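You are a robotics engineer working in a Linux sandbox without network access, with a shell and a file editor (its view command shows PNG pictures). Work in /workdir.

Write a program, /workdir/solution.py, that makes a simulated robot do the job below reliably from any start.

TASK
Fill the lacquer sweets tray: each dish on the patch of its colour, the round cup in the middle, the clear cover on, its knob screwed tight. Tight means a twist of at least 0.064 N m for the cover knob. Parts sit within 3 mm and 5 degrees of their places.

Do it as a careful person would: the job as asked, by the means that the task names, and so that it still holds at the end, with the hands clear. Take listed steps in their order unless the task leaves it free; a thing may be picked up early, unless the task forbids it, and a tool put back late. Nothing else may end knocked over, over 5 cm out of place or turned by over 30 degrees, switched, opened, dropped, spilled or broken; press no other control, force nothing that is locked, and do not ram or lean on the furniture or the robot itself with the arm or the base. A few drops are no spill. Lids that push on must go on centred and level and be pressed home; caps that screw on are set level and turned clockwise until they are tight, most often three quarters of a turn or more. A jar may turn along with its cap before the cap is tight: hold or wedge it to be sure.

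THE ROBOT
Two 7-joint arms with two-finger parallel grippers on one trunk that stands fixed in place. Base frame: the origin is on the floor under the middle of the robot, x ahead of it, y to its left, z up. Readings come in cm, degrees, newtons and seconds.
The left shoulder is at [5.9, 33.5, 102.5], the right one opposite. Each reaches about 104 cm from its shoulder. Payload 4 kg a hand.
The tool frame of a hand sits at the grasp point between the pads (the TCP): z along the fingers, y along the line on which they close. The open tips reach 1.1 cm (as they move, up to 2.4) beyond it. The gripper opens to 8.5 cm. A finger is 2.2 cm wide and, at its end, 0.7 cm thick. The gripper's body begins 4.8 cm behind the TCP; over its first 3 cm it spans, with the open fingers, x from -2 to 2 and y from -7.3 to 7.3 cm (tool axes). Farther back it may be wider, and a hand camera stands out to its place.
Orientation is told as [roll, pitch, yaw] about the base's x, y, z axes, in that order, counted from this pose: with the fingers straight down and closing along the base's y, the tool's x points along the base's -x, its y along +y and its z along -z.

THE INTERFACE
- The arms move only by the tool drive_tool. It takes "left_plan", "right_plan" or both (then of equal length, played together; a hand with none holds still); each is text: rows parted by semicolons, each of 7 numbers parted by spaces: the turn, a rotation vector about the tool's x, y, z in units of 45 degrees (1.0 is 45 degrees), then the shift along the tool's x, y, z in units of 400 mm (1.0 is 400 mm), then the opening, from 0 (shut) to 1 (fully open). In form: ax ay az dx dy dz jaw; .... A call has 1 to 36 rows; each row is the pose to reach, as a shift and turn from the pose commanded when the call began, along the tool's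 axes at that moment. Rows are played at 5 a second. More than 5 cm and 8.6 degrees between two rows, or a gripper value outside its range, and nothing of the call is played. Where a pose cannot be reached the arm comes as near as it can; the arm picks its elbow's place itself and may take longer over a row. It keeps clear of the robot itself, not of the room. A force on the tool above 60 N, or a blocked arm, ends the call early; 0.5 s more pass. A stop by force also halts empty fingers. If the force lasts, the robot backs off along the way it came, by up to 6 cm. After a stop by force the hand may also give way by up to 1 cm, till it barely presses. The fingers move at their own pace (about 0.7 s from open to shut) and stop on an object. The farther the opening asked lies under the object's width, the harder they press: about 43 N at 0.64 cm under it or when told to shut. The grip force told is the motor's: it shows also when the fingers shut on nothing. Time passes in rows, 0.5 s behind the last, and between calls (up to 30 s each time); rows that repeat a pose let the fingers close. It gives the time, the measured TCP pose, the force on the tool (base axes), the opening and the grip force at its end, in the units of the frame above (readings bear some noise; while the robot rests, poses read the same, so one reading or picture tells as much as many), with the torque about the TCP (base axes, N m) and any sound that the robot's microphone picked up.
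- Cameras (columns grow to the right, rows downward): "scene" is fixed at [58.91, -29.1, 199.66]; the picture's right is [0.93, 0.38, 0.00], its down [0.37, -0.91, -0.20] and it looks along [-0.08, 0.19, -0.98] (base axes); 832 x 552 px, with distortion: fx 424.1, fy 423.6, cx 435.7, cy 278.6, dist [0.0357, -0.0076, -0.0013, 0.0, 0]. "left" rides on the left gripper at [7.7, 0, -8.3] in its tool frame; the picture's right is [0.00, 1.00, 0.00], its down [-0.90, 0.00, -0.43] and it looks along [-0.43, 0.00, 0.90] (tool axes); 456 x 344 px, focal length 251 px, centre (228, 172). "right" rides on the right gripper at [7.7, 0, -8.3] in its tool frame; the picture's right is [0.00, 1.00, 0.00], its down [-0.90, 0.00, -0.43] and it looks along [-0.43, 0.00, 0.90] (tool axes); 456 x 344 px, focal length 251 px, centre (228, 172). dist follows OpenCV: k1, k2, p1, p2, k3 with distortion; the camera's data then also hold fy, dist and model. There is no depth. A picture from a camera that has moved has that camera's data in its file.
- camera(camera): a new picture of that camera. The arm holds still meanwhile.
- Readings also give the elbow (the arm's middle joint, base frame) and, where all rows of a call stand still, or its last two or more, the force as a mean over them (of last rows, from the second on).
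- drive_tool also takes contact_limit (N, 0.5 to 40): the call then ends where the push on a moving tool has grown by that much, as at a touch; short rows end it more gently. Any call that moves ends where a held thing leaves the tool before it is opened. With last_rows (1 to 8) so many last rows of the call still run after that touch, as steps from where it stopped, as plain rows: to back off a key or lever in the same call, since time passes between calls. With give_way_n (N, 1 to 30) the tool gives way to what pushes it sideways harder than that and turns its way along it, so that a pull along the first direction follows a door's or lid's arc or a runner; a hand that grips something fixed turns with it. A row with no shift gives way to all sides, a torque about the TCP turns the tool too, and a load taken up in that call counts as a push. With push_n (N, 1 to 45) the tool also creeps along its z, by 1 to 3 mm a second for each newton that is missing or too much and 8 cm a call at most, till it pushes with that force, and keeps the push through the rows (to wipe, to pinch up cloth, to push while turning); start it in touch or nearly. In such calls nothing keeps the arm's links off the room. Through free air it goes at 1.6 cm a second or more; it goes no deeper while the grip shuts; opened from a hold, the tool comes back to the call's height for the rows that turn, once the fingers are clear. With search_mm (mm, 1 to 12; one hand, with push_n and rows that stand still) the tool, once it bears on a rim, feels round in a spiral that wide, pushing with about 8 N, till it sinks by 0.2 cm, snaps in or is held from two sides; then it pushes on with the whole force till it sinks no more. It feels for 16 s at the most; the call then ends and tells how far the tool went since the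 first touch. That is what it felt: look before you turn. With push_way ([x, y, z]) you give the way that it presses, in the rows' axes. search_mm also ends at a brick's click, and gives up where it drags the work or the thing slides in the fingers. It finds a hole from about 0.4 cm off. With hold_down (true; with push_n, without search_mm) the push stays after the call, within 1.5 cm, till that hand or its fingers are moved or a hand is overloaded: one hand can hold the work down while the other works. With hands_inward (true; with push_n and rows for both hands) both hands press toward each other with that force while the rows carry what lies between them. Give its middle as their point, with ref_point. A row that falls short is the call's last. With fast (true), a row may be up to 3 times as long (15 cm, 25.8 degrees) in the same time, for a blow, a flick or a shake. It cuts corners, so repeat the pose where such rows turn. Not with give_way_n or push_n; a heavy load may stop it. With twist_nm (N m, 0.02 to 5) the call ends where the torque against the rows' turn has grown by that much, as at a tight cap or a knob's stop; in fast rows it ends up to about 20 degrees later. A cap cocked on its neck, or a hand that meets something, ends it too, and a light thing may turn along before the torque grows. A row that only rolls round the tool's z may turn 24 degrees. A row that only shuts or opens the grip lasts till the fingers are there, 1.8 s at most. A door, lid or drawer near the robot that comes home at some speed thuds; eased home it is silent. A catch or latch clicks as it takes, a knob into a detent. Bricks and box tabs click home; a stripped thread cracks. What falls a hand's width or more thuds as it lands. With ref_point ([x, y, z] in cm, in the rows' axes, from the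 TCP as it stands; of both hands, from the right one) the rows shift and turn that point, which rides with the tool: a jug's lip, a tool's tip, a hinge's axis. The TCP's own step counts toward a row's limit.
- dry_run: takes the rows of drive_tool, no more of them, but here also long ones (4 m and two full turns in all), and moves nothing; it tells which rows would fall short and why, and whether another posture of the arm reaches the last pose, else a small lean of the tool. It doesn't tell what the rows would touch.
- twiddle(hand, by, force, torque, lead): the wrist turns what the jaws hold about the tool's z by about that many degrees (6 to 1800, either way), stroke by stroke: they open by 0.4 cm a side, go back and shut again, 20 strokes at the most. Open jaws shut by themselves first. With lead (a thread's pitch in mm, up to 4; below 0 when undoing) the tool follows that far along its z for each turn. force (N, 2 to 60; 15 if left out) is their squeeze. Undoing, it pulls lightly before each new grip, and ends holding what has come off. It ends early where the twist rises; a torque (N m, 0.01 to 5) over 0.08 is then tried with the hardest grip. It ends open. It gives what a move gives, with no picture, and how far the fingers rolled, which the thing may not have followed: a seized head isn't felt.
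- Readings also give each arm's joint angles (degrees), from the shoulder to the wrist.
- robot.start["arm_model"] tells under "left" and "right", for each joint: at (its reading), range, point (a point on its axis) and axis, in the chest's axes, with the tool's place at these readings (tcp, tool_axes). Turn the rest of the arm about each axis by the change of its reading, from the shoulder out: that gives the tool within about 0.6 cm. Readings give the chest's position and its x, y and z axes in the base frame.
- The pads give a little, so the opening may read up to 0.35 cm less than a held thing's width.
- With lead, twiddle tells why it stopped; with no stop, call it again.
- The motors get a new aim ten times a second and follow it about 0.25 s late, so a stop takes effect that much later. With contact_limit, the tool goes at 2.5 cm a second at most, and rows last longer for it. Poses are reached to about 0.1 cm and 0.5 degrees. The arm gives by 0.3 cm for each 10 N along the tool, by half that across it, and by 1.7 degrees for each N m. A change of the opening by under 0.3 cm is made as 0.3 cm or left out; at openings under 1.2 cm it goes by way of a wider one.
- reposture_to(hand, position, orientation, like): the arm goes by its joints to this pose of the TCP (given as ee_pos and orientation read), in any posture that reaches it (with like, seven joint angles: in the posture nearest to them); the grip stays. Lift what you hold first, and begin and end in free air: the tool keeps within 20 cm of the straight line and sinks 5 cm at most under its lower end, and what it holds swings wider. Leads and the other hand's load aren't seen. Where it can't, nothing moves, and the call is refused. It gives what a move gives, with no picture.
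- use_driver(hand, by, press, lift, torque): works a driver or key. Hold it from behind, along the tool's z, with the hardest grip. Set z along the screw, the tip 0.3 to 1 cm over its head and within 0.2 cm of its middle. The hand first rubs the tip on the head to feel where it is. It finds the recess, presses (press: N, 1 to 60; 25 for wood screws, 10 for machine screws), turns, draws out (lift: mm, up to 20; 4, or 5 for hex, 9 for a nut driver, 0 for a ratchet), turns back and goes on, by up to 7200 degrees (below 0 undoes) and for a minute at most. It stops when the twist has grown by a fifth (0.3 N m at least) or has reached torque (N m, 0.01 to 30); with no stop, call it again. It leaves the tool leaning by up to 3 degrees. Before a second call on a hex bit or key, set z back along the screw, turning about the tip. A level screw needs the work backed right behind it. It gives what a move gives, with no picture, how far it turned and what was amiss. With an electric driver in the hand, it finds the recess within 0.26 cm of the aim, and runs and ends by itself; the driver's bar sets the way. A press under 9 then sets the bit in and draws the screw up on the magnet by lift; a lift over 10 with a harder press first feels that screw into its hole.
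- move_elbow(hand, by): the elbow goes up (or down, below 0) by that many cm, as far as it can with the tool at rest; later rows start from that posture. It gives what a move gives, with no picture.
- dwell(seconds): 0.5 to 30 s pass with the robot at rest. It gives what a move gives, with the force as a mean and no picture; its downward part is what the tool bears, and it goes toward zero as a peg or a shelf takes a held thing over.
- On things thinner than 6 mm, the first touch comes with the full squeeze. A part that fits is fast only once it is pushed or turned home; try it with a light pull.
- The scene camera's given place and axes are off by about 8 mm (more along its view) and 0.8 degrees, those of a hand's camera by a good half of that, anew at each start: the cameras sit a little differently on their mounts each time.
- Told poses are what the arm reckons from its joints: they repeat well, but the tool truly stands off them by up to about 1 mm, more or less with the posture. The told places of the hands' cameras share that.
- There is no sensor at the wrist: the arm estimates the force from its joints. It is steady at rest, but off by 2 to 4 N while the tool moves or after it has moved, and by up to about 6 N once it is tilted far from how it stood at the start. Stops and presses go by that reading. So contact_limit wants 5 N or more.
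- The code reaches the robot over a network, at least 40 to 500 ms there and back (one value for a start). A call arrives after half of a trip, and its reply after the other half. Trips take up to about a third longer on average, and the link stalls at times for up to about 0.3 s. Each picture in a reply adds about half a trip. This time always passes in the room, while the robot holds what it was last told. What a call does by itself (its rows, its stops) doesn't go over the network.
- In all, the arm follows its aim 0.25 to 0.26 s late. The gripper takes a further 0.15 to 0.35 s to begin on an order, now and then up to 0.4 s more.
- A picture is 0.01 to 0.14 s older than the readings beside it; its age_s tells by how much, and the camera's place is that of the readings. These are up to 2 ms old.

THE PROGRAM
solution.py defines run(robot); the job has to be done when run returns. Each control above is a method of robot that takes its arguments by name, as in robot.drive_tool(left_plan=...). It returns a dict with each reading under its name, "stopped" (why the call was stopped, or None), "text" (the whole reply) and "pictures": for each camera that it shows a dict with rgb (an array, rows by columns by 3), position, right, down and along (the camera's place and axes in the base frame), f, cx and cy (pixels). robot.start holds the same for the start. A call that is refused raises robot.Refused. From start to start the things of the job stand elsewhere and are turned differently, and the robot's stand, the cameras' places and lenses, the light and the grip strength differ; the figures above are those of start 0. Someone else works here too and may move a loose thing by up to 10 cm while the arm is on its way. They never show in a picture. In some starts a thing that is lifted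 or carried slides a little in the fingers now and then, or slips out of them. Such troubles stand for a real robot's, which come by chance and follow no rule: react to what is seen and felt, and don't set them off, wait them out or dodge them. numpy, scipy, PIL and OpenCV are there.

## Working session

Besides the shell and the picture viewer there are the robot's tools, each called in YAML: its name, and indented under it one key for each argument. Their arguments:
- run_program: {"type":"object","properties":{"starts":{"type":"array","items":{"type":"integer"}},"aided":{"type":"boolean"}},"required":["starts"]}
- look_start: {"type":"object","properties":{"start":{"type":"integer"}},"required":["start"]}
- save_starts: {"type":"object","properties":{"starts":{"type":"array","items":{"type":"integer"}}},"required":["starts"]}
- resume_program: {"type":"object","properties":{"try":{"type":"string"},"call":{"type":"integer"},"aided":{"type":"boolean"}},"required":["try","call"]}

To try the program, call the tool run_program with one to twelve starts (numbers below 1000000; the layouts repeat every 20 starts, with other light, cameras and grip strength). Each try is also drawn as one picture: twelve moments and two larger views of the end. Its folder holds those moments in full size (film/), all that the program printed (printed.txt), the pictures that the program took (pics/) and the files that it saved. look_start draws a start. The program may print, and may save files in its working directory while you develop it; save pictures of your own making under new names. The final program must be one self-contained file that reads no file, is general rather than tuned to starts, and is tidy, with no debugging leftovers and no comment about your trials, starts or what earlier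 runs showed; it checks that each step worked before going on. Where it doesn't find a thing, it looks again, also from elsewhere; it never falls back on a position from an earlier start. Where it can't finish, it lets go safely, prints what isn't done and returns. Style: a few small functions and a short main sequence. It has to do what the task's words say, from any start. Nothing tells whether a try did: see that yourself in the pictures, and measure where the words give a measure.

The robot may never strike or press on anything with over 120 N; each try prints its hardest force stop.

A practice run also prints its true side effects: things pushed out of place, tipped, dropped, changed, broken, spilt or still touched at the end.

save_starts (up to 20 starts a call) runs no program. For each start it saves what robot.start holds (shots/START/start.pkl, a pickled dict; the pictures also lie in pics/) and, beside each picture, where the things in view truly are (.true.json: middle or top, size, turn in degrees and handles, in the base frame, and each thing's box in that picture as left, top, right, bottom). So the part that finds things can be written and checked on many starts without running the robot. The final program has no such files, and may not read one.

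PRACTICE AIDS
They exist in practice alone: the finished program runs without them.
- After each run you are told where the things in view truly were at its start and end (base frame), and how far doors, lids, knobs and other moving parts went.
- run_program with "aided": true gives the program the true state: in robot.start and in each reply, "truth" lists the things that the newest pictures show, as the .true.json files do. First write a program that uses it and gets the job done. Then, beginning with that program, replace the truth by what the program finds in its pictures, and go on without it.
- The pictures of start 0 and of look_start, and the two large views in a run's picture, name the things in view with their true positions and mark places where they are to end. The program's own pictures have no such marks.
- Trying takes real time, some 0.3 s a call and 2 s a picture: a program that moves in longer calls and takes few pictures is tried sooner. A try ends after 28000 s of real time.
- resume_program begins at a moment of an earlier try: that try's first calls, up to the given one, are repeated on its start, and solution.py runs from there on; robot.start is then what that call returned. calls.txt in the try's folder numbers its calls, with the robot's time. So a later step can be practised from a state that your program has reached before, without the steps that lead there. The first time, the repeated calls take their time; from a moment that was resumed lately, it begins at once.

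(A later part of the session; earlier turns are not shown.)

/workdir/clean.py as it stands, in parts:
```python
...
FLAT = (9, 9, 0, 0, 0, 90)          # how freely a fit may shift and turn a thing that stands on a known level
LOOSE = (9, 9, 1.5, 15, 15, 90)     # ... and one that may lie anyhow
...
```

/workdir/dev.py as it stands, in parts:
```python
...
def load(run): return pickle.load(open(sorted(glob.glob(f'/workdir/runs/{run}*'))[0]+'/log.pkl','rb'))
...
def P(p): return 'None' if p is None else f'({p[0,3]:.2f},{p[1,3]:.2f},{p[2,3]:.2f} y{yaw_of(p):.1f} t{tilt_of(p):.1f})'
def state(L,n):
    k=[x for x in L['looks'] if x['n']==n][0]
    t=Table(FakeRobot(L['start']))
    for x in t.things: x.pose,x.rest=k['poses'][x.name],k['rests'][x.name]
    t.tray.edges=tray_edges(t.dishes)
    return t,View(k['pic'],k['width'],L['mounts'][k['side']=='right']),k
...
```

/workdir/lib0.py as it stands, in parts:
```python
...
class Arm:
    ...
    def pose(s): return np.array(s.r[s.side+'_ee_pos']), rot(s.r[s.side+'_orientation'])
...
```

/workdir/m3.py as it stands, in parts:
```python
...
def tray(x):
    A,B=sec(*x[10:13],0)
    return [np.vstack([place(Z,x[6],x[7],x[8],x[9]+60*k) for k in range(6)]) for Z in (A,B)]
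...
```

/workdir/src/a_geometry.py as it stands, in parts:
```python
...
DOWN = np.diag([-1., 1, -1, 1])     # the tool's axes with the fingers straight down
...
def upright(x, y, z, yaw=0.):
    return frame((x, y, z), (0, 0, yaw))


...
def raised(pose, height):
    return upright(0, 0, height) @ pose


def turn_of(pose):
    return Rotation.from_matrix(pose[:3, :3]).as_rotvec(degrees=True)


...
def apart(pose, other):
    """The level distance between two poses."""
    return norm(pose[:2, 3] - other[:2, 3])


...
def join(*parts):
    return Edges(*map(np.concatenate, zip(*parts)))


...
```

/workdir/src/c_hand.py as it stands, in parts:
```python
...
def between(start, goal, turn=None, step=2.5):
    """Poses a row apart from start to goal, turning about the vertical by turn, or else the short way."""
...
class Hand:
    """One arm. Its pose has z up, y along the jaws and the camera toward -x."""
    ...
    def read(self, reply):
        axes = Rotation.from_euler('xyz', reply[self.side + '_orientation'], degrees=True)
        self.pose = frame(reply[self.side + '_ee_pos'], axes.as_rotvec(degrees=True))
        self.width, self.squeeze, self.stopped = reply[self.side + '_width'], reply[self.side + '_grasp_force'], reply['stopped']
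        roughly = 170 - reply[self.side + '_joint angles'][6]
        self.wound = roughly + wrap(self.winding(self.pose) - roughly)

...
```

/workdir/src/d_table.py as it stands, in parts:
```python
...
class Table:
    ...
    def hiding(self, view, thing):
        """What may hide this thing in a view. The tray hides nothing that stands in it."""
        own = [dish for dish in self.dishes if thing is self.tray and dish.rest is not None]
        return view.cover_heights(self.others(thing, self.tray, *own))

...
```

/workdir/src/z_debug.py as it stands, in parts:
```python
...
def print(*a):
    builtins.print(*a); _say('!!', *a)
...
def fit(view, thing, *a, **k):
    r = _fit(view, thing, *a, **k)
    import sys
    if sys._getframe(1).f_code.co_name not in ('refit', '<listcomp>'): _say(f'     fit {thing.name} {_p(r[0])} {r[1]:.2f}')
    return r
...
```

View /workdir/v/s.png

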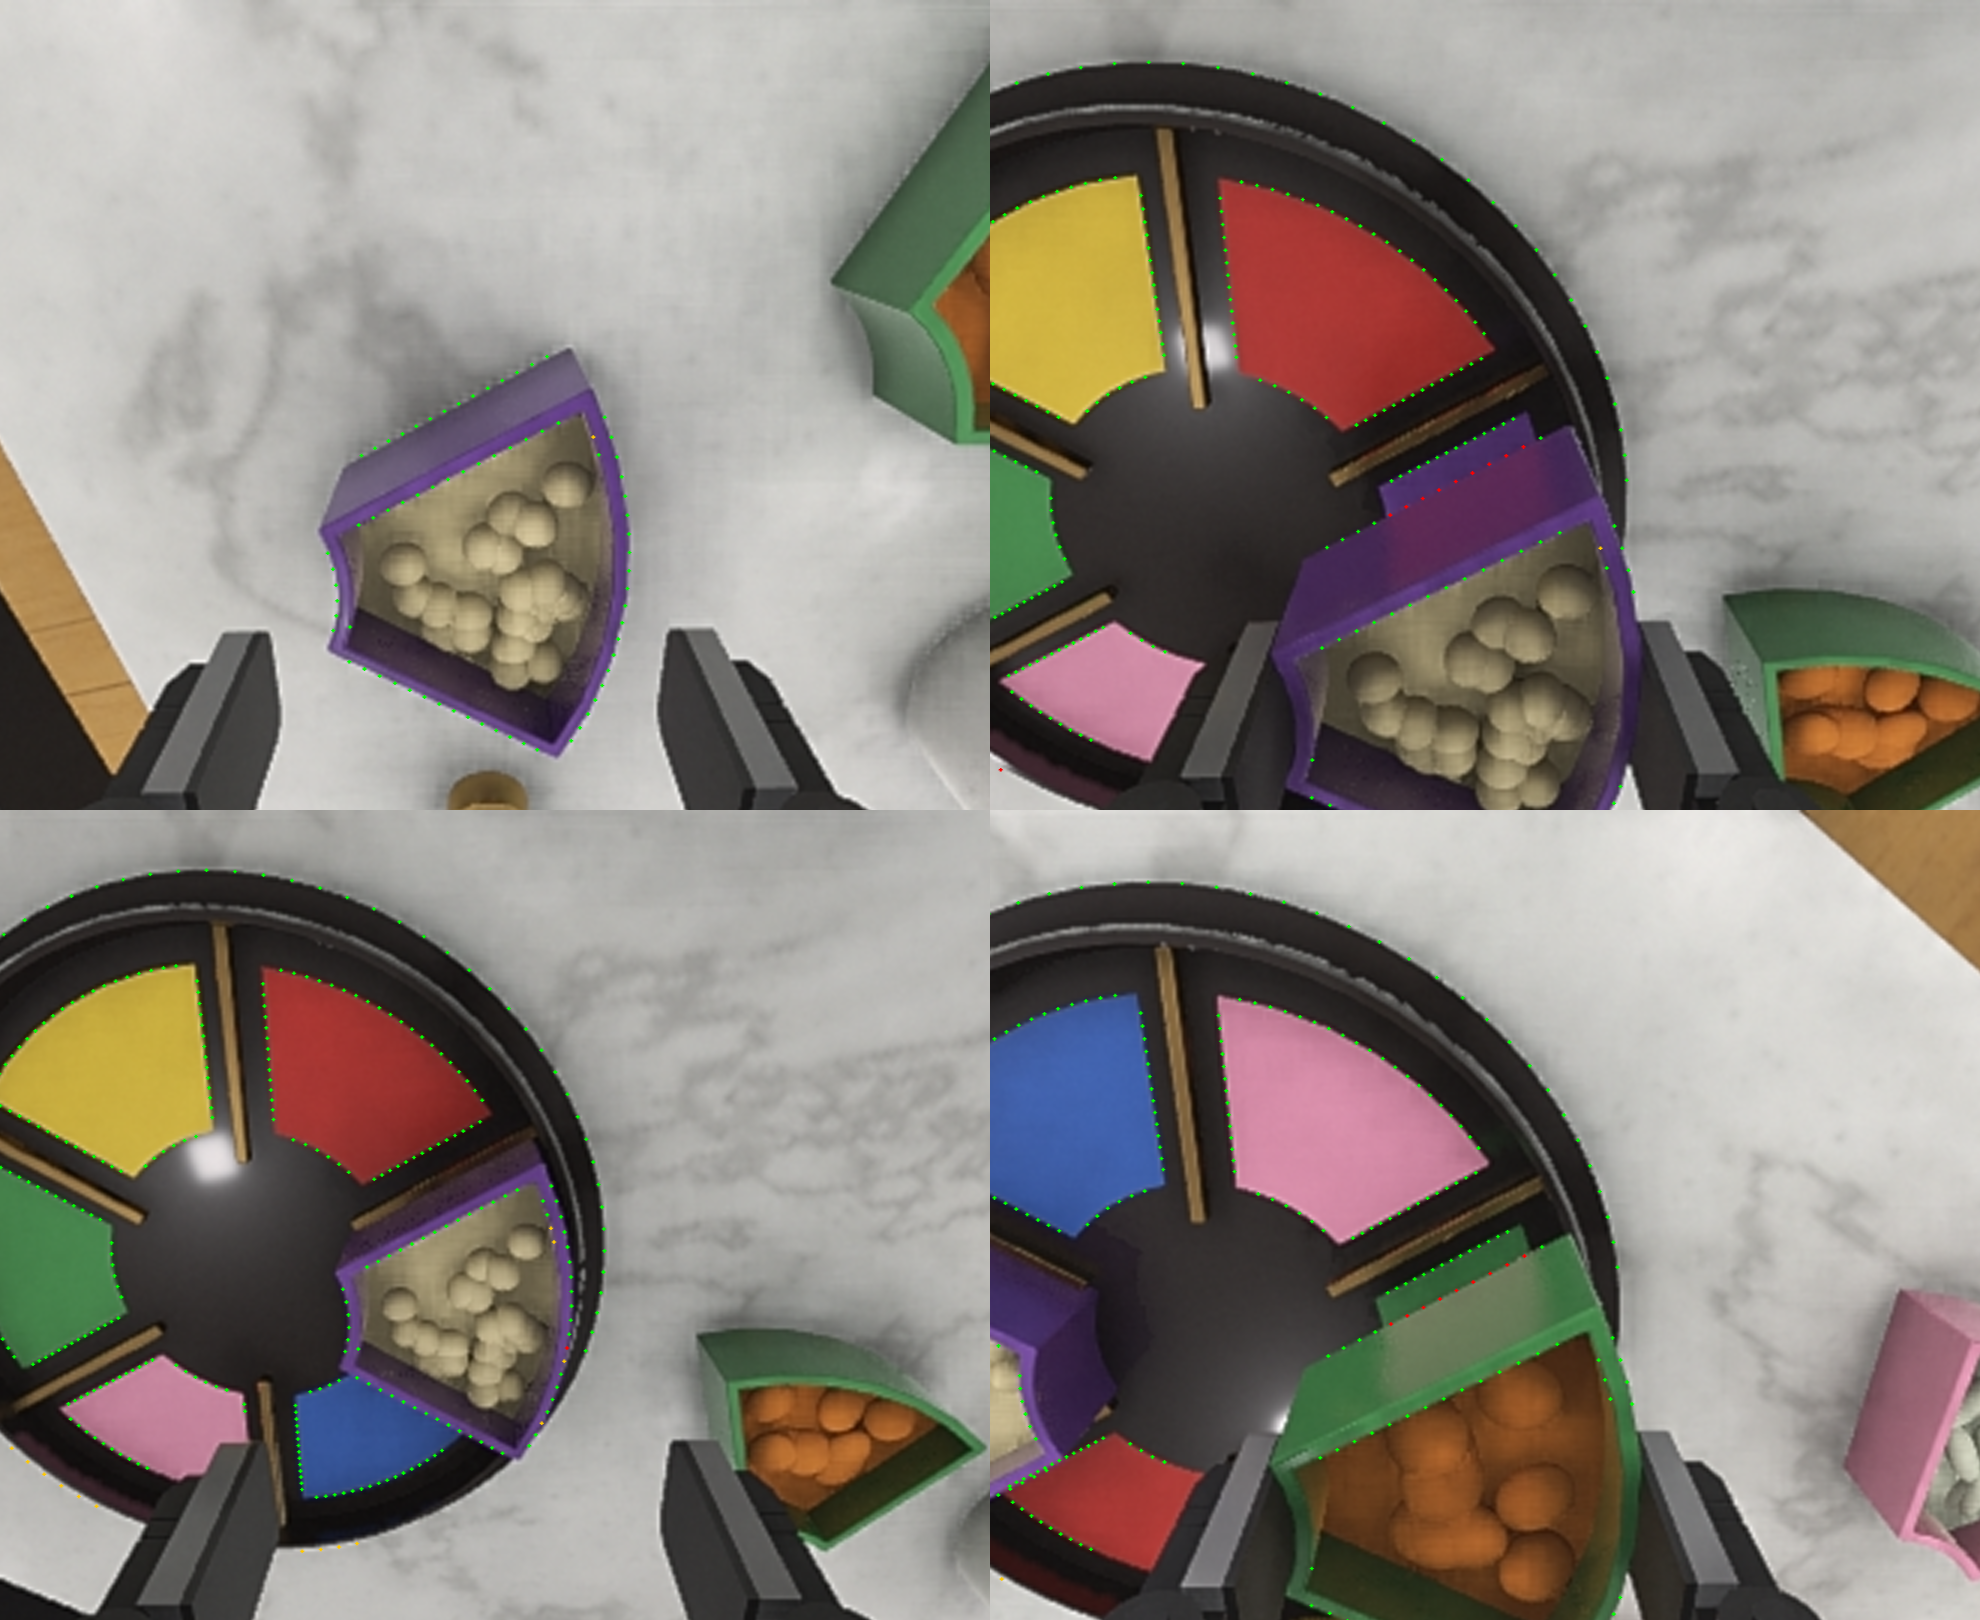

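```bash
cd /workdir; cat > t5.py <<'E'
from dev import *
L=load('012')
for side in ('left','right'):
    S=[]
    for k in L['looks']:
        if k['side']!=side or k['n']>330 or k['poses']['tray'] is None: continue
        t,v,k=state(L,k['n'])
        if apart(k['hand'],t.tray.pose)>8: continue
        H=t.hiding(v,t.tray); p,s=fit(v,t.tray,t.tray.pose,H,FLAT,.8); q,s2=fit(v,t.tray,p,H,LOOSE)
        print(side,k['n'],'hand',P(k['hand']),'flat',P(p),round(s,2),'loose',P(q),turn_of(inv(p)@q)[:2],round(s2,2),k['load'],[x['centre'][:2] for x in k['truth'] if 'lacq' in x['name']])
E
python t5.py | cut -c1-220
```

```text
left 3 hand (46.35,6.93,100.99 y-23.5 t0.1) flat (46.16,6.76,82.00 y1.8 t0.0) 1.0 loose (46.16,6.76,81.99 y1.8 t0.8) [-0.34 -0.72] 1.0 None [[46.0, 6.8]]
left 5 hand (46.42,6.68,94.04 y-23.5 t0.2) flat (46.15,6.76,82.00 y1.8 t0.0) 0.94 loose (46.15,6.76,81.97 y1.8 t0.1) [-0.14 -0.05] 0.94 None [[46.0, 6.8]]
left 7 hand (46.45,6.57,94.01 y66.3 t0.2) flat (46.15,6.78,82.00 y1.9 t0.0) 0.94 loose (46.15,6.79,81.98 y1.8 t0.1) [ 0.07 -0.06] 0.94 None [[46.0, 6.8]]
left 9 hand (46.21,6.98,93.97 y156.6 t0.3) flat (46.15,6.77,82.00 y1.8 t0.0) 0.94 loose (46.15,6.77,82.01 y1.8 t0.2) [0.02 0.19] 0.94 None [[46.0, 6.8]]
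left 11 hand (45.88,6.90,101.05 y156.5 t0.1) flat (46.16,6.76,82.00 y1.8 t0.0) 1.0 loose (46.16,6.76,81.99 y1.8 t0.7) [0.23 0.7 ] 1.0 None [[46.0, 6.8]]
left 114 hand (51.71,7.41,90.52 y92.3 t0.4) flat (46.10,6.95,82.00 y1.4 t0.0) 0.76 loose (46.09,6.96,81.99 y1.4 t0.1) [0.09 0.05] 0.76 red dish [[46.0, 7.0]]
left 124 hand (51.77,7.12,90.48 y91.9 t0.4) flat (46.10,6.93,82.00 y1.4 t0.0) 0.64 loose (46.06,6.91,81.85 y0.8 t1.0) [0.44 0.85] 0.49 red dish [[46.0, 7.0]]
left 131 hand (51.92,7.03,93.70 y94.8 t0.1) flat (46.08,6.95,82.00 y1.3 t0.0) 0.62 loose (46.07,6.93,81.97 y0.9 t1.4) [1.27 0.64] 0.79 None [[46.0, 6.9]]
left 140 hand (40.45,6.73,90.47 y91.0 t0.2) flat (46.06,6.99,82.00 y1.3 t0.0) 0.43 loose (46.06,7.00,81.92 y1.4 t0.5) [-0.47  0.14] 0.71 pink dish [[46.0, 6.9]]
left 143 hand (46.05,7.01,91.92 y95.8 t0.4) flat (46.08,7.00,82.00 y1.4 t0.0) 0.66 loose (46.08,6.98,81.90 y1.1 t1.2) [0.94 0.78] 0.75 pink dish [[46.0, 6.9]]
left 145 hand (40.32,6.79,90.73 y91.1 t0.0) flat (46.07,6.99,82.00 y1.3 t0.0) 0.43 loose (46.07,7.01,81.90 y1.4 t0.5) [-0.44  0.12] 0.71 pink dish [[46.0, 6.9]]
left 147 hand (46.04,6.99,92.00 y95.4 t0.1) flat (46.08,6.96,82.00 y1.4 t0.0) 0.64 loose (46.08,6.95,81.89 y1.2 t1.2) [0.82 0.83] 0.76 pink dish [[46.0, 6.9]]
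left 149 hand (40.29,6.72,90.78 y91.4 t0.0) flat (46.07,7.00,82.00 y1.4 t0.0) 0.53 loose (46.07,7.00,81.92 y1.4 t0.5) [-0.43  0.16] 0.71 pink dish [[46.0, 6.9]]
left 159 hand (40.35,6.84,93.72 y91.4 t0.4) flat (46.07,6.99,82.00 y1.4 t0.0) 0.58 loose (46.07,6.99,81.89 y1.4 t0.8) [-0.76  0.3 ] 0.69 None [[46.0, 6.9]]
left 173 hand (43.27,1.96,90.44 y-28.8 t0.1) flat (46.06,6.97,82.00 y1.4 t0.0) 0.76 loose (46.07,6.97,82.00 y1.4 t0.1) [-0.1  -0.06] 0.73 blue dish [[46.0, 6.9]]
left 183 hand (43.25,1.85,93.68 y-30.3 t0.2) flat (46.05,6.97,82.00 y1.4 t0.0) 0.73 loose (46.04,6.95,82.05 y1.4 t0.3) [-0.29 -0.  ] 0.76 None [[45.9, 6.9]]
left 195 hand (48.80,11.95,90.46 y151.7 t0.2) flat (46.06,6.91,82.00 y1.4 t0.0) 0.4 loose (46.08,6.92,81.94 y1.3 t0.6) [-0.   -0.57] 0.68 yellow dish [[45.9, 6.9]]
left 198 hand (46.02,6.95,92.11 y145.2 t0.4) flat (46.03,6.92,82.00 y1.4 t0.0) 0.46 loose (46.04,6.90,81.89 y1.1 t1.3) [ 1.16 -0.62] 0.58 yellow dish [[45.9, 6.9]]
left 200 hand (46.10,6.99,103.97 y145.2 t0.4) flat (46.02,6.89,82.00 y1.2 t0.0) 0.66 loose (46.01,6.91,82.08 y1.1 t1.4) [1.33 0.41] 0.67 yellow dish [[45.9, 6.9]]
left 202 hand (48.80,11.84,90.67 y151.3 t0.3) flat (46.05,6.91,82.00 y1.4 t0.0) 0.38 loose (46.06,6.92,81.93 y1.3 t0.5) [-0.03 -0.53] 0.73 yellow dish [[45.9, 6.9]]
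left 204 hand (45.97,6.90,91.97 y144.3 t0.3) flat (46.05,6.95,82.00 y1.3 t0.0) 0.52 loose (46.04,6.92,81.92 y1.1 t1.3) [ 1.16 -0.66] 0.58 yellow dish [[45.9, 6.9]]
left 206 hand (48.82,11.86,90.70 y151.4 t0.3) flat (46.03,6.90,82.00 y1.4 t0.0) 0.39 loose (46.04,6.91,81.93 y1.2 t0.5) [-0.03 -0.54] 0.69 yellow dish [[45.9, 6.9]]
left 208 hand (46.08,6.98,92.10 y144.9 t0.2) flat (46.06,6.95,82.00 y1.3 t0.0) 0.52 loose (46.05,6.93,81.93 y1.0 t1.3) [ 1.2  -0.57] 0.58 yellow dish [[45.9, 6.9]]
left 210 hand (48.57,12.04,90.62 y153.0 t0.2) flat (46.06,6.91,82.00 y1.4 t0.0) 0.39 loose (46.08,6.92,81.94 y1.3 t0.6) [-0.12 -0.63] 0.71 yellow dish [[45.9, 6.9]]
left 212 hand (46.11,6.91,91.97 y146.7 t0.4) flat (46.03,6.95,82.00 y1.3 t0.0) 0.51 loose (46.02,6.92,81.93 y1.1 t1.4) [ 1.28 -0.63] 0.59 yellow dish [[45.9, 6.9]]
left 214 hand (48.48,12.01,90.70 y153.2 t0.3) flat (46.07,6.91,82.00 y1.4 t0.0) 0.39 loose (46.09,6.91,81.93 y1.3 t0.7) [-0.15 -0.64] 0.72 yellow dish [[45.9, 6.9]]
left 216 hand (46.06,6.94,92.05 y146.7 t0.3) flat (46.03,6.94,82.00 y1.4 t0.0) 0.5 loose (46.03,6.91,81.92 y1.1 t1.4) [ 1.27 -0.68] 0.6 yellow dish [[45.9, 6.9]]
left 252 hand (48.79,11.83,90.69 y151.7 t0.3) flat (46.04,6.91,82.00 y1.4 t0.0) 0.39 loose (46.05,6.92,81.92 y1.3 t0.6) [ 0.01 -0.56] 0.72 yellow dish [[45.9, 6.9]]
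left 254 hand (46.01,7.00,92.04 y144.9 t0.1) flat (46.04,6.95,82.00 y1.3 t0.0) 0.52 loose (46.04,6.93,81.91 y1.1 t1.3) [ 1.14 -0.63] 0.59 yellow dish [[45.9, 6.9]]
left 256 hand (48.85,11.90,90.71 y150.8 t0.1) flat (46.08,6.92,82.00 y1.4 t0.0) 0.38 loose (46.10,6.93,81.93 y1.3 t0.6) [ 0.01 -0.55] 0.68 yellow dish [[45.9, 6.9]]
left 258 hand (45.99,6.97,92.09 y143.8 t0.1) flat (46.04,6.94,82.00 y1.3 t0.0) 0.51 loose (46.04,6.92,81.91 y1.1 t1.2) [ 1.06 -0.6 ] 0.58 yellow dish [[45.9, 6.9]]
left 260 hand (48.73,11.92,90.70 y150.8 t0.1) flat (46.06,6.91,82.00 y1.4 t0.0) 0.4 loose (46.07,6.92,81.95 y1.3 t0.6) [-0.   -0.57] 0.68 yellow dish [[45.9, 6.9]]
left 262 hand (46.06,6.92,92.00 y144.4 t0.4) flat (46.03,6.93,82.00 y1.3 t0.0) 0.55 loose (46.02,6.91,81.93 y1.1 t1.3) [ 1.14 -0.65] 0.56 yellow dish [[45.9, 6.9]]
left 264 hand (48.80,11.81,90.71 y150.8 t0.1) flat (46.04,6.90,82.00 y1.4 t0.0) 0.39 loose (46.06,6.91,81.95 y1.3 t0.6) [-0.02 -0.57] 0.71 yellow dish [[45.9, 6.9]]
left 266 hand (46.03,6.98,92.01 y144.1 t0.2) flat (46.04,6.97,82.00 y1.3 t0.0) 0.54 loose (46.04,6.94,81.93 y1.1 t1.3) [ 1.17 -0.65] 0.58 yellow dish [[45.9, 6.9]]
left 268 hand (48.75,11.97,90.66 y150.5 t0.1) flat (46.06,6.91,82.00 y1.4 t0.0) 0.4 loose (46.07,6.93,81.95 y1.3 t0.6) [ 0.01 -0.55] 0.7 yellow dish [[45.9, 6.9]]
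left 271 hand (46.09,6.96,91.96 y144.2 t0.2) flat (46.02,6.96,82.00 y1.4 t0.0) 0.51 loose (46.02,6.94,81.91 y1.1 t1.3) [ 1.16 -0.61] 0.58 yellow dish [[45.9, 6.9]]
left 289 hand (48.69,12.03,90.57 y151.6 t0.2) flat (46.05,6.88,82.00 y1.4 t0.0) 0.64 loose (46.07,6.88,81.96 y1.3 t0.6) [ 0.   -0.58] 0.68 yellow dish [[45.9, 6.9]]
left 296 hand (48.76,11.82,93.73 y151.6 t0.2) flat (46.06,6.93,82.00 y1.3 t0.0) 0.55 loose (46.07,6.93,81.92 y1.3 t0.8) [-0.16 -0.74] 0.66 None [[45.9, 6.9]]
right 19 hand (46.17,6.78,100.90 y35.2 t0.1) flat (46.04,6.83,82.00 y3.1 t0.0) 1.0 loose (46.04,6.83,81.99 y3.2 t0.2) [ 0.16 -0.15] 1.0 None [[46.0, 6.8]]
right 21 hand (46.25,6.68,94.03 y35.1 t0.1) flat (46.05,6.83,82.00 y3.1 t0.0) 0.94 loose (46.05,6.83,82.00 y3.2 t0.0) [0.04 0.03] 0.94 None [[46.0, 6.8]]
right 23 hand (46.24,6.79,93.96 y-55.3 t0.3) flat (46.05,6.84,82.00 y3.1 t0.0) 0.94 loose (46.05,6.84,81.98 y3.2 t0.1) [ 0.  -0.1] 0.94 None [[46.0, 6.8]]
right 25 hand (45.96,6.69,94.08 y-144.8 t0.4) flat (46.04,6.83,82.00 y3.1 t0.0) 0.94 loose (46.04,6.83,82.00 y3.1 t0.1) [-0.08 -0.07] 0.94 None [[46.0, 6.8]]
right 27 hand (45.86,6.90,100.91 y-144.7 t0.2) flat (46.04,6.83,82.00 y3.1 t0.0) 1.0 loose (46.04,6.83,82.03 y3.2 t0.3) [-0.22  0.12] 1.0 None [[46.0, 6.8]]
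right 43 hand (49.29,2.07,90.17 y-146.7 t0.2) flat (45.92,6.72,82.00 y3.1 t0.0) 0.94 loose (45.91,6.73,81.96 y3.1 t0.1) [-0.07 -0.12] 0.94 purple dish [[46.0, 6.8]]
right 54 hand (48.96,1.93,93.68 y-146.7 t0.4) flat (45.84,6.93,82.00 y2.8 t0.0) 0.94 loose (45.83,6.93,81.98 y2.8 t0.1) [-0.14  0.  ] 0.94 None [[46.0, 6.9]]
right 68 hand (42.62,11.63,90.41 y33.0 t0.1) flat (46.10,7.12,82.00 y2.7 t0.0) 0.93 loose (46.11,7.12,81.97 y2.8 t0.3) [ 0.25 -0.05] 0.93 green dish [[46.0, 6.9]]
right 79 hand (42.91,11.78,90.43 y32.4 t0.1) flat (46.09,7.11,82.00 y2.7 t0.0) 0.93 loose (46.10,7.11,81.96 y2.7 t0.1) [0.11 0.09] 0.95 green dish [[46.0, 7.0]]
right 95 hand (42.66,11.58,90.80 y35.2 t0.5) flat (46.08,7.12,82.00 y2.7 t0.0) 0.93 loose (46.09,7.12,81.97 y2.8 t0.3) [0.27 0.05] 0.93 green dish [[46.0, 7.0]]
right 102 hand (43.02,12.04,93.74 y34.9 t0.2) flat (46.11,7.14,82.00 y2.8 t0.0) 0.94 loose (46.11,7.14,82.00 y2.8 t0.2) [0.24 0.03] 0.94 None [[46.0, 7.0]]
right 310 hand (46.10,7.09,92.10 y25.6 t0.1) flat (45.93,6.98,82.00 y2.7 t0.0) 0.8 loose (45.93,6.98,82.00 y2.7 t0.0) [-0.03 -0.02] 0.8 cup [[45.9, 6.9]]
right 320 hand (45.94,7.00,95.20 y25.7 t0.3) flat (45.96,6.96,82.00 y2.7 t0.0) 0.74 loose (45.94,6.96,81.97 y2.7 t0.4) [0.02 0.4 ] 0.76 None [[45.9, 6.9]]
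```

```bash
cd /workdir; f=runs/012_start1/debug.txt; sed -n "176,222p;238,262p" $f | cut -c1-150 | sed 's/j7 [-0-9.]* //'; cat > t6.py <<'E'
from dev import *
L=load('012')
for k in L['looks']:
    if 36<=k['n']<=131:
        print(k['n'],P(k['hand']),[(x['name'][:6],x['centre'],x['yaw'],x.get('tilt')) for x in k['truth'] if x['name'][:3] in ('lac',(k['load'] or 'pur')[:3])])
E
python t6.py
```

```text
  74 t134.1 r n1 (42.87,11.80,87.25 y32.4 t0.2) w18 jaw 5.68 35.1 F[0.3, -0.1, 1.3] Tz 0.2   
  75 t135.7 r n13 (42.83,11.78,87.22 y32.4 t0.1) w18 jaw 5.68 35.6 F[0.4, 0.7, -0.7] Tz 0.21 {'contact_limit': 6} stopped in row 6 (right han
   < lower 0.7677065054761556
  76 t136.7 r n2 (42.94,11.78,89.22 y32.4 t0.5) w18 jaw 5.68 34.8 F[0.9, -1.1, -3.8] Tz 0.02   
  77 t137.5 r n1 (42.90,11.80,89.71 y32.5 t0.4) w18 jaw 5.68 34.8 F[-0.6, -3.0, -2.9] Tz 0.16   
  78 t138.6 r n3 (42.91,11.78,90.43 y32.4 t0.1) w18 jaw 5.68 34.9 F[-1.1, -1.4, -3.9] Tz 0.09   
  79 LOOK right
     fit green dish (43.25,12.10,86.40 y120.2 t0.6) 0.83
     hold (0.22,0.07,-3.65 y90.2 t0.2) -> (0.46,0.08,-4.04 y87.8 t0.7) [-0.17  0.6  -2.4 ]
     search tray (46.09,7.11,82.00 y2.7 t0.0) 0.92
> lower right  
  80 t139.5 r n1 (42.66,11.52,90.46 y35.3 t0.8) w16 jaw 5.68 35.7 F[0.3, -0.8, -2.3] Tz 0.15   
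  81 t140.2 r n1 (42.79,11.62,90.34 y34.7 t0.7) w16 jaw 5.68 35.0 F[-1.3, -1.3, 0.1] Tz 0.12   
  82 t141.0 r n1 (42.62,11.63,90.44 y34.8 t0.7) w16 jaw 5.68 34.9 F[-1.1, -1.7, -0.1] Tz 0.02   
  83 t141.7 r n1 (42.79,11.58,90.45 y35.3 t1.0) w15 jaw 5.68 35.3 F[0.0, -0.3, -0.3] Tz -0.01   
  84 t142.5 r n1 (42.65,11.56,90.42 y34.8 t0.3) w16 jaw 5.68 35.2 F[-1.0, -1.4, -0.7] Tz 0.02   
  85 t145.4 r n12 (42.72,11.67,87.42 y34.8 t0.7) w16 jaw 5.68 35.6 F[-1.3, -2.2, 0.1] Tz 0.02 {'contact_limit': 6}  
  86 t146.2 r n1 (42.76,11.55,87.43 y34.8 t0.7) w16 jaw 5.68 35.8 F[-1.6, -1.4, -1.9] Tz 0.04   
  87 t146.9 r n1 (42.74,11.54,87.48 y34.8 t0.8) w16 jaw 5.68 34.9 F[-2.5, -1.3, -3.5] Tz 0.04   
  88 t147.7 r n1 (42.66,11.63,87.45 y35.3 t0.7) w16 jaw 5.68 35.0 F[1.0, -4.0, -0.8] Tz 0.05   
  89 t148.5 r n1 (42.65,11.63,87.41 y34.8 t0.7) w16 jaw 5.68 35.2 F[-0.6, -3.9, -2.6] Tz 0.06   
  90 t149.2 r n1 (42.71,11.56,87.36 y34.7 t0.7) w16 jaw 5.68 35.0 F[0.5, -1.0, -1.7] Tz 0.07   
  91 t151.3 r n11 (42.73,11.55,87.10 y34.7 t0.7) w16 jaw 5.68 35.1 F[-0.2, -1.5, 0.4] Tz 0.01 {'contact_limit': 6} stopped in row 8 (right ha
   < lower 0.262914791473591
  92 t152.2 r n2 (42.79,11.58,89.08 y34.7 t0.7) w16 jaw 5.68 35.1 F[-0.8, -2.3, -2.4] Tz 0.05   
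  93 t153.0 r n1 (42.79,11.56,90.13 y34.7 t0.1) w16 jaw 5.68 35.5 F[0.2, -0.5, -0.4] Tz -0.02   
  94 t154.1 r n3 (42.66,11.58,90.80 y35.2 t0.5) w16 jaw 5.68 35.4 F[0.3, -3.2, -1.1] Tz 0.12   
  95 LOOK right
     fit green dish (43.07,11.89,86.41 y122.8 t1.2) 0.84
     hold (0.46,0.08,-4.04 y87.8 t0.7) -> (0.52,0.05,-4.39 y87.6 t0.9) [-0.36 -0.12 -0.16]
     search tray (46.08,7.12,82.00 y2.7 t0.0) 0.93
> lower right  
  96 t155.0 r n1 (42.68,11.59,90.80 y35.2 t0.8) w16 jaw 5.68 35.6 F[-0.1, -1.2, -0.1] Tz 0.06   
  97 t158.2 r n13 (42.66,11.64,87.83 y35.3 t1.2) w16 jaw 5.68 35.2 F[-1.1, -1.0, -0.6] Tz 0.16 {'contact_limit': 6}  
  98 t161.1 r n12 (42.66,11.67,87.13 y34.9 t1.0) w16 jaw 5.68 34.9 F[0.1, -2.4, 0.8] Tz 0.13 {'contact_limit': 6} stopped in row 12 (right ha
   < lower -0.0677866665036646
> let_go right
  99 t162.3 r n1 (42.66,11.67,87.14 y34.9 t0.9) w16 jaw 6.68 0.1 F[0.2, -2.0, 0.3] Tz 0.12   
  100 t163.4 r n3 (42.70,11.64,92.08 y34.9 t1.0) w16 jaw 6.68 0.0 F[1.2, -1.5, -1.7] Tz 0.05   
> review  green dish
> find  green dish
  101 t164.6 r n3 (43.02,12.04,93.74 y34.9 t0.2) w16 jaw 6.68 0.1 F[-0.2, -0.8, -1.8] Tz 0.08   
  102 LOOK right
     search tray (46.11,7.14,82.00 y2.8 t0.0) 0.94
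     search green dish (42.99,11.97,82.80 y122.6 t0.0) 0.97
   < review green dish True (0.02,0.01,0.00 y-0.2 t0.0)
> bring  red dish
     fit red dish (51.83,7.34,87.04 y1.6 t0.6) 0.79
     hold (-0.03,-0.00,-3.58 y-89.8 t0.1) -> (-0.06,-0.11,-3.49 y-90.7 t0.3) [-0.26  0.02 -0.86]
     search tray (46.10,6.95,82.00 y1.4 t0.0) 0.76
> lower left  
  115 t187.3 l n1 (51.81,7.12,90.58 y92.4 t0.4) w122 jaw 5.68 31.8 F[-0.1, -1.6, 1.9] Tz 0.19   
  116 t188.0 l n1 (51.73,7.11,90.50 y91.9 t0.4) w122 jaw 5.68 32.0 F[-1.7, -0.8, 3.0] Tz 0.23   
  117 t191.6 l n15 (51.71,7.20,86.83 y91.9 t0.4) w122 jaw 5.68 31.7 F[-0.2, -0.5, 2.2] Tz 0.39 {'contact_limit': 6}  
  118 t192.3 l n1 (51.63,7.10,86.88 y92.0 t0.5) w122 jaw 5.68 31.3 F[0.5, -1.9, 3.5] Tz 0.34   
  119 t193.1 l n1 (51.71,7.16,86.85 y92.0 t0.2) w122 jaw 5.68 31.7 F[-0.5, -0.5, 2.8] Tz 0.29   
  120 t194.9 l n11 (51.70,7.16,86.73 y91.9 t0.1) w122 jaw 5.68 31.0 F[-0.8, -0.3, 4.1] Tz 0.27 {'contact_limit': 6} stopped in row 7 (left han
   < lower 0.4448056889759613
  121 t195.9 l n2 (51.76,7.09,88.71 y91.9 t0.4) w122 jaw 5.68 31.6 F[-0.8, 1.1, -1.2] Tz 0.1   
  122 t196.7 l n1 (51.74,7.12,90.51 y92.0 t0.2) w122 jaw 5.68 31.1 F[-1.5, -1.5, 1.6] Tz 0.06   
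  123 t197.8 l n3 (51.77,7.12,90.48 y91.9 t0.4) w122 jaw 5.68 31.7 F[-1.7, -2.2, 1.5] Tz 0.05   
  124 LOOK left
     fit red dish (51.84,6.66,86.92 y-1.8 t1.7) 0.82
     hold (-0.06,-0.11,-3.49 y-90.7 t0.3) -> (-0.45,-0.08,-3.56 y-93.7 t1.3) [-0.75  0.84 -3.04]
     search tray (46.10,6.93,82.00 y1.4 t0.0) 0.61
> lower left  
  125 t198.7 l n1 (51.64,7.42,90.55 y95.3 t1.4) w125 jaw 5.68 31.8 F[-1.7, -0.1, 2.0] Tz 0.08   
  126 t202.2 l n15 (51.67,7.45,86.88 y95.3 t1.4) w125 jaw 5.68 30.9 F[0.2, -0.9, 2.0] Tz 0.25 {'contact_limit': 6}  
  127 t205.1 l n11 (51.68,7.45,86.29 y95.3 t1.1) w125 jaw 5.68 31.2 F[0.1, -1.2, 3.0] Tz 0.19 {'contact_limit': 6} stopped in row 11 (left han
   < lower -0.07090087627599928
> let_go left
  128 t206.2 l n1 (51.68,7.45,86.28 y95.3 t1.1) w125 jaw 6.68 0.2 F[0.4, -1.4, 2.6] Tz 0.21   
36 (39.19,-12.97,88.32 y-103.7 t0.3) [('lacque', [46.0, 6.8, 83.0], -88.0, 0), ('purple', [39.4, -12.5, 83.5], -105.0, 0)]
43 (49.29,2.07,90.17 y-146.7 t0.2) [('lacque', [46.0, 6.8, 83.0], -88.0, 0), ('purple', [49.2, 2.0, 88.2], -148.0, 0)]
54 (48.96,1.93,93.68 y-146.7 t0.4) [('lacque', [46.0, 6.9, 83.0], -89.0, 0), ('purple', [48.8, 2.2, 84.3], -149.0, 0)]
56 (50.08,-9.56,88.43 y-71.4 t0.4) [('lacque', [46.0, 6.9, 83.0], -89.0, 0), ('purple', [48.8, 2.2, 84.3], -149.0, 0)]
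68 (42.62,11.63,90.41 y33.0 t0.1) [('lacque', [46.0, 6.9, 83.0], -89.0, 0), ('green ', [42.8, 11.7, 88.4], 32.0, 0)]
79 (42.91,11.78,90.43 y32.4 t0.1) [('lacque', [46.0, 7.0, 83.0], -89.0, 0), ('green ', [43.2, 12.0, 88.0], 29.0, 0)]
95 (42.66,11.58,90.80 y35.2 t0.5) [('lacque', [46.0, 7.0, 83.0], -89.0, 0), ('green ', [43.0, 11.8, 88.0], 31.0, 1)]
102 (43.02,12.04,93.74 y34.9 t0.2) [('lacque', [46.0, 7.0, 83.0], -89.0, 0), ('purple', [48.8, 2.2, 84.3], -149.0, 0)]
107 (48.65,25.53,88.45 y95.8 t0.2) [('lacque', [46.0, 7.0, 83.0], -89.0, 0), ('purple', [48.8, 2.2, 84.3], -149.0, 0)]
114 (51.71,7.41,90.52 y92.3 t0.4) [('lacque', [46.0, 7.0, 83.0], -89.0, 0), ('red sw', [51.7, 7.3, 88.6], -89.0, 0)]
124 (51.77,7.12,90.48 y91.9 t0.4) [('lacque', [46.0, 7.0, 83.0], -89.0, 0), ('red sw', [51.7, 6.6, 88.5], -92.0, 1)]
131 (51.92,7.03,93.70 y94.8 t0.1) [('lacque', [46.0, 6.9, 83.0], -89.0, 0), ('purple', [48.9, 2.0, 84.3], -150.0, 0)]
```

```bash
cd /workdir; cat src/a_geometry.py src/b_vision.py src/c_hand.py > solution.py; cat >> solution.py <<'E'
import pickle
def run(robot):
    rng=np.random.default_rng(0); log=[]
    h=Hand(robot,'right'); aim=h.pose.copy()
    def go(goal,tag,step=2.5,hold=0,**g):
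        nonlocal aim
        path=between(aim,goal,step=step)+[goal]*hold
        steps=[inv(aim)@p for p in path]
        r=robot.drive_tool(right_plan=';'.join(' '.join(f'{v:.5f}' for v in (*(DOWN[:3,:3]@turn_of(s)/45),*(DOWN[:3,:3]@s[:3,3]/40),1)) for s in steps),**g)
        h.read(r); log.append((tag,aim,goal,h.pose,r['right_joint angles'],r['t'])); aim=goal
    for base in (upright(52,3,100,-60),upright(58,-3,100,-150)):
        go(base,'big')
        for size in (.03,.08,.2):
            for k in range(14): go(upright(*rng.normal(0,size,2),0)@base,f'xy{size}')
        for k in range(10): go(upright(*rng.normal(0,.08,2),0)@base,'hold',hold=5)
        for k in range(10): go(upright(*rng.normal(0,.08,2),0)@base,'slow',step=.02)
        for k in range(8):
            go(raised(base,2),'up'); b=upright(*rng.normal(0,.08,2),0)@base
            go(b,'down1',step=.25); go(raised(upright(*rng.normal(0,.05,2),0)@b,-.4),'down2',step=.1); go(raised(aim,-.5),'down3',step=.1)
    pickle.dump(log,open('log.pkl','wb'))
E
```

```text
(no output)
```

run_program:
  starts: [1]
  aided: true

```text
start 1: the program ran to its end; ended at 250 s after 190 calls; force stops 0; side effects: none; picture: runs/013_start1/film.png
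truly, at the start (base frame, cm): lacquer sweets tray middle [46.0, 6.8, 83.0], turned -88.0 degrees; red sweets dish middle [48.4, 25.6, 83.5], turned -85.0 degrees; yellow sweets dish middle [40.8, 39.7, 83.5], turned 34.0 degrees; green sweets dish middle [50.5, -9.5, 83.5], turned -73.0 degrees; pink sweets dish middle [37.8, 24.5, 83.5], turned 91.0 degrees; blue sweets dish middle [60.7, 32.0, 83.5], turned 0.0 degrees; purple sweets dish middle [39.4, -12.5, 83.5], turned -105.0 degrees; round sweets cup middle [51.6, -20.2, 84.2], turned 159.0 degrees; clear tray cover middle [44.3, -36.8, 85.0], turned 10.0 degrees; cover knob middle [37.8, -20.8, 83.5], turned -152.0 degrees; pestle middle [63.0, 20.0, 90.0], turned -90.0 degrees; mint bunch middle [67.3, -12.0, 83.6], turned -90.0 degrees; perilla bunch middle [67.3, -18.5, 83.6], turned -90.0 degrees; sponge middle [65.0, -33.0, 83.6]; stone mortar middle [68.0, 8.0, 86.3], turned -90.0 degrees; juice glass middle [65.0, 42.0, 86.0], turned -82.0 degrees
truly, at the end (base frame, cm): lacquer sweets tray middle [46.0, 6.8, 83.0], turned -88.0 degrees; red sweets dish middle [48.4, 25.6, 83.5], turned -85.0 degrees; yellow sweets dish middle [40.8, 39.7, 83.5], turned 34.0 degrees; green sweets dish middle [50.5, -9.5, 83.5], turned -73.0 degrees; pink sweets dish middle [37.8, 24.5, 83.5], turned 91.0 degrees; blue sweets dish middle [60.7, 32.0, 83.5], turned 0.0 degrees; purple sweets dish middle [39.4, -12.5, 83.5], turned -105.0 degrees; round sweets cup middle [51.6, -20.2, 84.2], turned 159.0 degrees; clear tray cover middle [44.3, -36.8, 85.0], turned 10.0 degrees; cover knob middle [37.8, -20.8, 83.5], turned -152.0 degrees; stone mortar middle [68.0, 8.0, 86.3], turned -90.0 degrees; mint bunch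 middle [67.3, -12.0, 83.6], turned -90.0 degrees; perilla bunch middle [67.3, -18.5, 83.6], turned -90.0 degrees; pestle middle [63.0, 20.0, 90.0], turned -90.0 degrees; sauce dish middle [79.0, -3.0, 83.2], turned -85.0 degrees; sponge middle [65.0, -33.0, 83.6]
```

```bash
cd /workdir; cat > t7.py <<'E'
from dev import *
log=load('013'); prev=None; D={}
for i,(tag,a,g,m,j,t) in enumerate(log):
    e=m[:3,3]-g[:3,3]; r=turn_of(m@inv(g))
    if prev is not None:
        D.setdefault(tag,[]).append([*e,*r,*(e-prev),*(g[:3,3]-a[:3,3])])
    if 1<=i<=8 or 30<=i<=35 or 63<=i<=78: print(tag,'cmd',g[:3,3]-a[:3,3],'err',e,r,j)
    prev=e
for k,v in D.items():
    v=np.array(v); print(k,len(v),'mean',v[:,:6].mean(0),'std',v[:,:6].std(0),'change',v[:,6:9].std(0),'corr err/cmd',[np.corrcoef(v[:,c],v[:,9+c])[0,1].round(2) for c in (0,1)])
E
python t7.py
```

```text
xy0.03 cmd [ 0. -0.  0.] err [-0.03  0.02 -0.03] [ 0.   0.  -0.1] [28.1, 42.2, -22.7, 55.9, 15.1, 84.4, 73.0]
xy0.03 cmd [0.02 0.01 0.  ] err [-0.06  0.02 -0.03] [ 0.   0.  -0.1] [28.1, 42.2, -22.7, 55.9, 15.1, 84.4, 73.0]
xy0.03 cmd [-0.04  0.01  0.  ] err [-0.02  0.01 -0.04] [ 0.   0.  -0.1] [28.1, 42.2, -22.7, 55.9, 15.1, 84.4, 73.0]
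xy0.03 cmd [0.06 0.02 0.  ] err [-0.07 -0.01 -0.03] [ 0.   0.  -0.1] [28.1, 42.2, -22.7, 55.9, 15.1, 84.4, 73.0]
xy0.03 cmd [-0.06 -0.07  0.  ] err [ 0.03 -0.02  0.06] [ 0.   0.  -0.1] [28.0, 42.1, -22.7, 55.8, 15.1, 84.5, 73.1]
xy0.03 cmd [0.   0.04 0.  ] err [ 0.02 -0.05  0.06] [ 0.   0.  -0.1] [28.0, 42.1, -22.7, 55.8, 15.1, 84.5, 73.1]
xy0.03 cmd [-0.05 -0.01  0.  ] err [-0.05  0.01 -0.06] [-0.05  0.09 -0.1 ] [28.1, 42.1, -22.7, 56.1, 15.1, 84.3, 73.0]
xy0.03 cmd [ 0.03 -0.02  0.  ] err [-0.08  0.01  0.  ] [ 0.   0.  -0.1] [28.1, 42.0, -22.7, 56.2, 15.0, 84.3, 73.0]
xy0.2 cmd [-0.32 -0.27  0.  ] err [-0.01 -0.09  0.01] [ 0.   0.  -0.1] [27.9, 41.7, -22.8, 56.8, 15.0, 84.0, 73.0]
xy0.2 cmd [ 0.15 -0.1   0.  ] err [ 0.02 -0.03  0.05] [ 0.   0.  -0.1] [27.8, 41.8, -22.8, 56.4, 15.0, 84.2, 73.1]
xy0.2 cmd [0.44 0.13 0.  ] err [-0.05 -0.06 -0.01] [ 0.   0.  -0.1] [27.9, 42.5, -22.7, 55.3, 15.1, 84.8, 73.4]
xy0.2 cmd [-0.28  0.05  0.  ] err [-0.05  0.01  0.05] [ 0.   0.  -0.1] [28.1, 42.2, -22.7, 55.8, 15.1, 84.4, 73.1]
xy0.2 cmd [0.25 0.32 0.  ] err [-0.05 -0.03  0.06] [ 0.   0.  -0.1] [28.4, 42.8, -22.6, 54.6, 15.2, 85.1, 73.2]
xy0.2 cmd [-0.19 -0.7   0.  ] err [-0.02 -0.06  0.04] [ 0.   0.  -0.1] [27.5, 41.8, -22.8, 56.5, 15.0, 84.1, 73.5]
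up cmd [-0.01  0.11  2.  ] err [-0.07 -0.1  -0.01] [ 0.   0.  -0.1] [28.4, 41.7, -22.8, 53.0, 14.9, 87.6, 73.5]
down1 cmd [-0.01 -0.06 -2.  ] err [-0.04 -0.03  0.01] [ 0.   0.  -0.1] [28.0, 42.1, -22.7, 56.1, 15.1, 84.4, 73.1]
down2 cmd [-0.07  0.01 -0.4 ] err [-0.06 -0.11 -0.02] [ 0.   0.  -0.1] [27.9, 42.0, -22.7, 56.9, 15.1, 83.6, 73.0]
down3 cmd [ 0.   0.  -0.5] err [-0.03 -0.05  0.01] [ 0.   0.  -0.1] [27.8, 42.2, -22.7, 57.5, 15.1, 82.8, 72.9]
up cmd [0.08 0.05 2.9 ] err [-0.06 -0.08  0.  ] [ 0.14 -0.04 -0.1 ] [28.4, 41.7, -22.8, 53.0, 14.9, 87.6, 73.5]
down1 cmd [-0.05 -0.08 -2.  ] err [ 0.01  0.   -0.02] [ 0.   0.  -0.1] [28.0, 42.1, -22.7, 56.1, 15.1, 84.3, 73.1]
down2 cmd [-0.05  0.01 -0.4 ] err [-0.04 -0.07 -0.02] [ 0.   0.  -0.1] [27.9, 42.1, -22.8, 56.9, 15.1, 83.6, 72.9]
down3 cmd [ 0.   0.  -0.5] err [-0.02 -0.04  0.04] [ 0.   0.  -0.1] [27.9, 42.2, -22.7, 57.5, 15.1, 82.9, 72.9]
up cmd [0.1  0.07 2.9 ] err [-0.02 -0.03  0.06] [ 0.   0.  -0.1] [28.4, 41.8, -22.8, 52.8, 14.9, 87.8, 73.5]
down1 cmd [ 0.03  0.11 -2.  ] err [-0.04 -0.08 -0.02] [ 0.   0.  -0.1] [28.2, 42.3, -22.7, 55.7, 15.1, 84.5, 73.0]
down2 cmd [-0.    0.05 -0.4 ] err [-0.02 -0.1   0.  ] [ 0.   0.  -0.1] [28.1, 42.4, -22.7, 56.2, 15.1, 83.9, 73.0]
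down3 cmd [ 0.   0.  -0.5] err [-0.09  0.    0.06] [ 0.   0.  -0.1] [28.1, 42.5, -22.7, 56.9, 15.2, 83.2, 72.8]
up cmd [-0.03 -0.16  2.9 ] err [0.   0.01 0.05] [ 0.14 -0.04 -0.1 ] [28.5, 41.8, -22.8, 52.7, 14.9, 87.8, 73.5]
down1 cmd [ 0.11  0.09 -2.  ] err [ 0.01 -0.02 -0.01] [ 0.   0.  -0.1] [28.2, 42.5, -22.7, 55.4, 15.1, 84.7, 73.1]
down2 cmd [-0.12  0.06 -0.4 ] err [-0.04 -0.04  0.03] [ 0.   0.  -0.1] [28.2, 42.3, -22.7, 56.2, 15.1, 83.9, 72.9]
down3 cmd [ 0.   0.  -0.5] err [-0.05 -0.05  0.03] [ 0.   0.  -0.1] [28.1, 42.5, -22.7, 56.9, 15.2, 83.1, 72.8]
xy0.03 28 mean [-0.03 -0.02 -0.01 -0.03  0.05  0.1 ] std [0.03 0.03 0.03 0.03 0.04 0.2 ] change [0.05 0.04 0.03] corr err/cmd [np.float64(-0.18), np.float64(-0.19)]
xy0.08 28 mean [-0.03 -0.03  0.02 -0.03  0.04  0.09] std [0.04 0.03 0.02 0.03 0.04 0.19] change [0.06 0.04 0.02] corr err/cmd [np.float64(-0.08), np.float64(-0.12)]
xy0.2 28 mean [-0.04 -0.04  0.02 -0.02  0.04  0.08] std [0.03 0.03 0.03 0.04 0.05 0.19] change [0.04 0.05 0.04] corr err/cmd [np.float64(0.14), np.float64(0.01)]
hold 20 mean [-0.03 -0.05  0.01 -0.03  0.04  0.1 ] std [0.03 0.04 0.02 0.03 0.04 0.2 ] change [0.04 0.05 0.02] corr err/cmd [np.float64(-0.23), np.float64(-0.22)]
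slow 20 mean [-0.03 -0.05  0.02 -0.03  0.04  0.1 ] std [0.04 0.04 0.03 0.03 0.04 0.2 ] change [0.06 0.05 0.02] corr err/cmd [np.float64(-0.46), np.float64(-0.27)]
up 16 mean [-0.06 -0.04  0.03  0.02  0.03  0.09] std [0.04 0.04 0.03 0.08 0.06 0.2 ] change [0.05 0.05 0.04] corr err/cmd [np.float64(0.08), np.float64(-0.23)]
down1 16 mean [-0.03 -0.05  0.   -0.03  0.05  0.1 ] std [0.03 0.03 0.03 0.03 0.05 0.2 ] change [0.05 0.05 0.04] corr err/cmd [np.float64(-0.17), np.float64(-0.44)]
down2 16 mean [-0.05 -0.06  0.01 -0.03  0.05  0.09] std [0.02 0.04 0.02 0.03 0.06 0.2 ] change [0.03 0.04 0.04] corr err/cmd [np.float64(-0.22), np.float64(-0.27)]
down3 16 mean [-0.03 -0.05  0.02 -0.03  0.04  0.1 ] std [0.03 0.03 0.03 0.03 0.04 0.2 ] change [0.03 0.04 0.04] corr err/cmd [np.float64(nan), np.float64(nan)]
big 1 mean [-0.02 -0.06 -0.02  0.04  0.14  0.1 ] std [0. 0. 0. 0. 0. 0.] change [0. 0. 0.] corr err/cmd [np.float64(nan), np.float64(nan)]
numpy/lib/_function_base_impl.py:3065: RuntimeWarning: invalid value encountered in divide
  c /= stddev[:, None]
numpy/lib/_function_base_impl.py:3066: RuntimeWarning: invalid value encountered in divide
  c /= stddev[None, :]
numpy/lib/_function_base_impl.py:3057: RuntimeWarning: Degrees of freedom <= 0 for slice
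  c = cov(x, y, rowvar, dtype=dtype)
numpy/lib/_function_base_impl.py:2914: RuntimeWarning: divide by zero encountered in divide
  c *= np.true_divide(1, fact)
numpy/lib/_function_base_impl.py:2914: RuntimeWarning: invalid value encountered in multiply
  c *= np.true_divide(1, fact)
```

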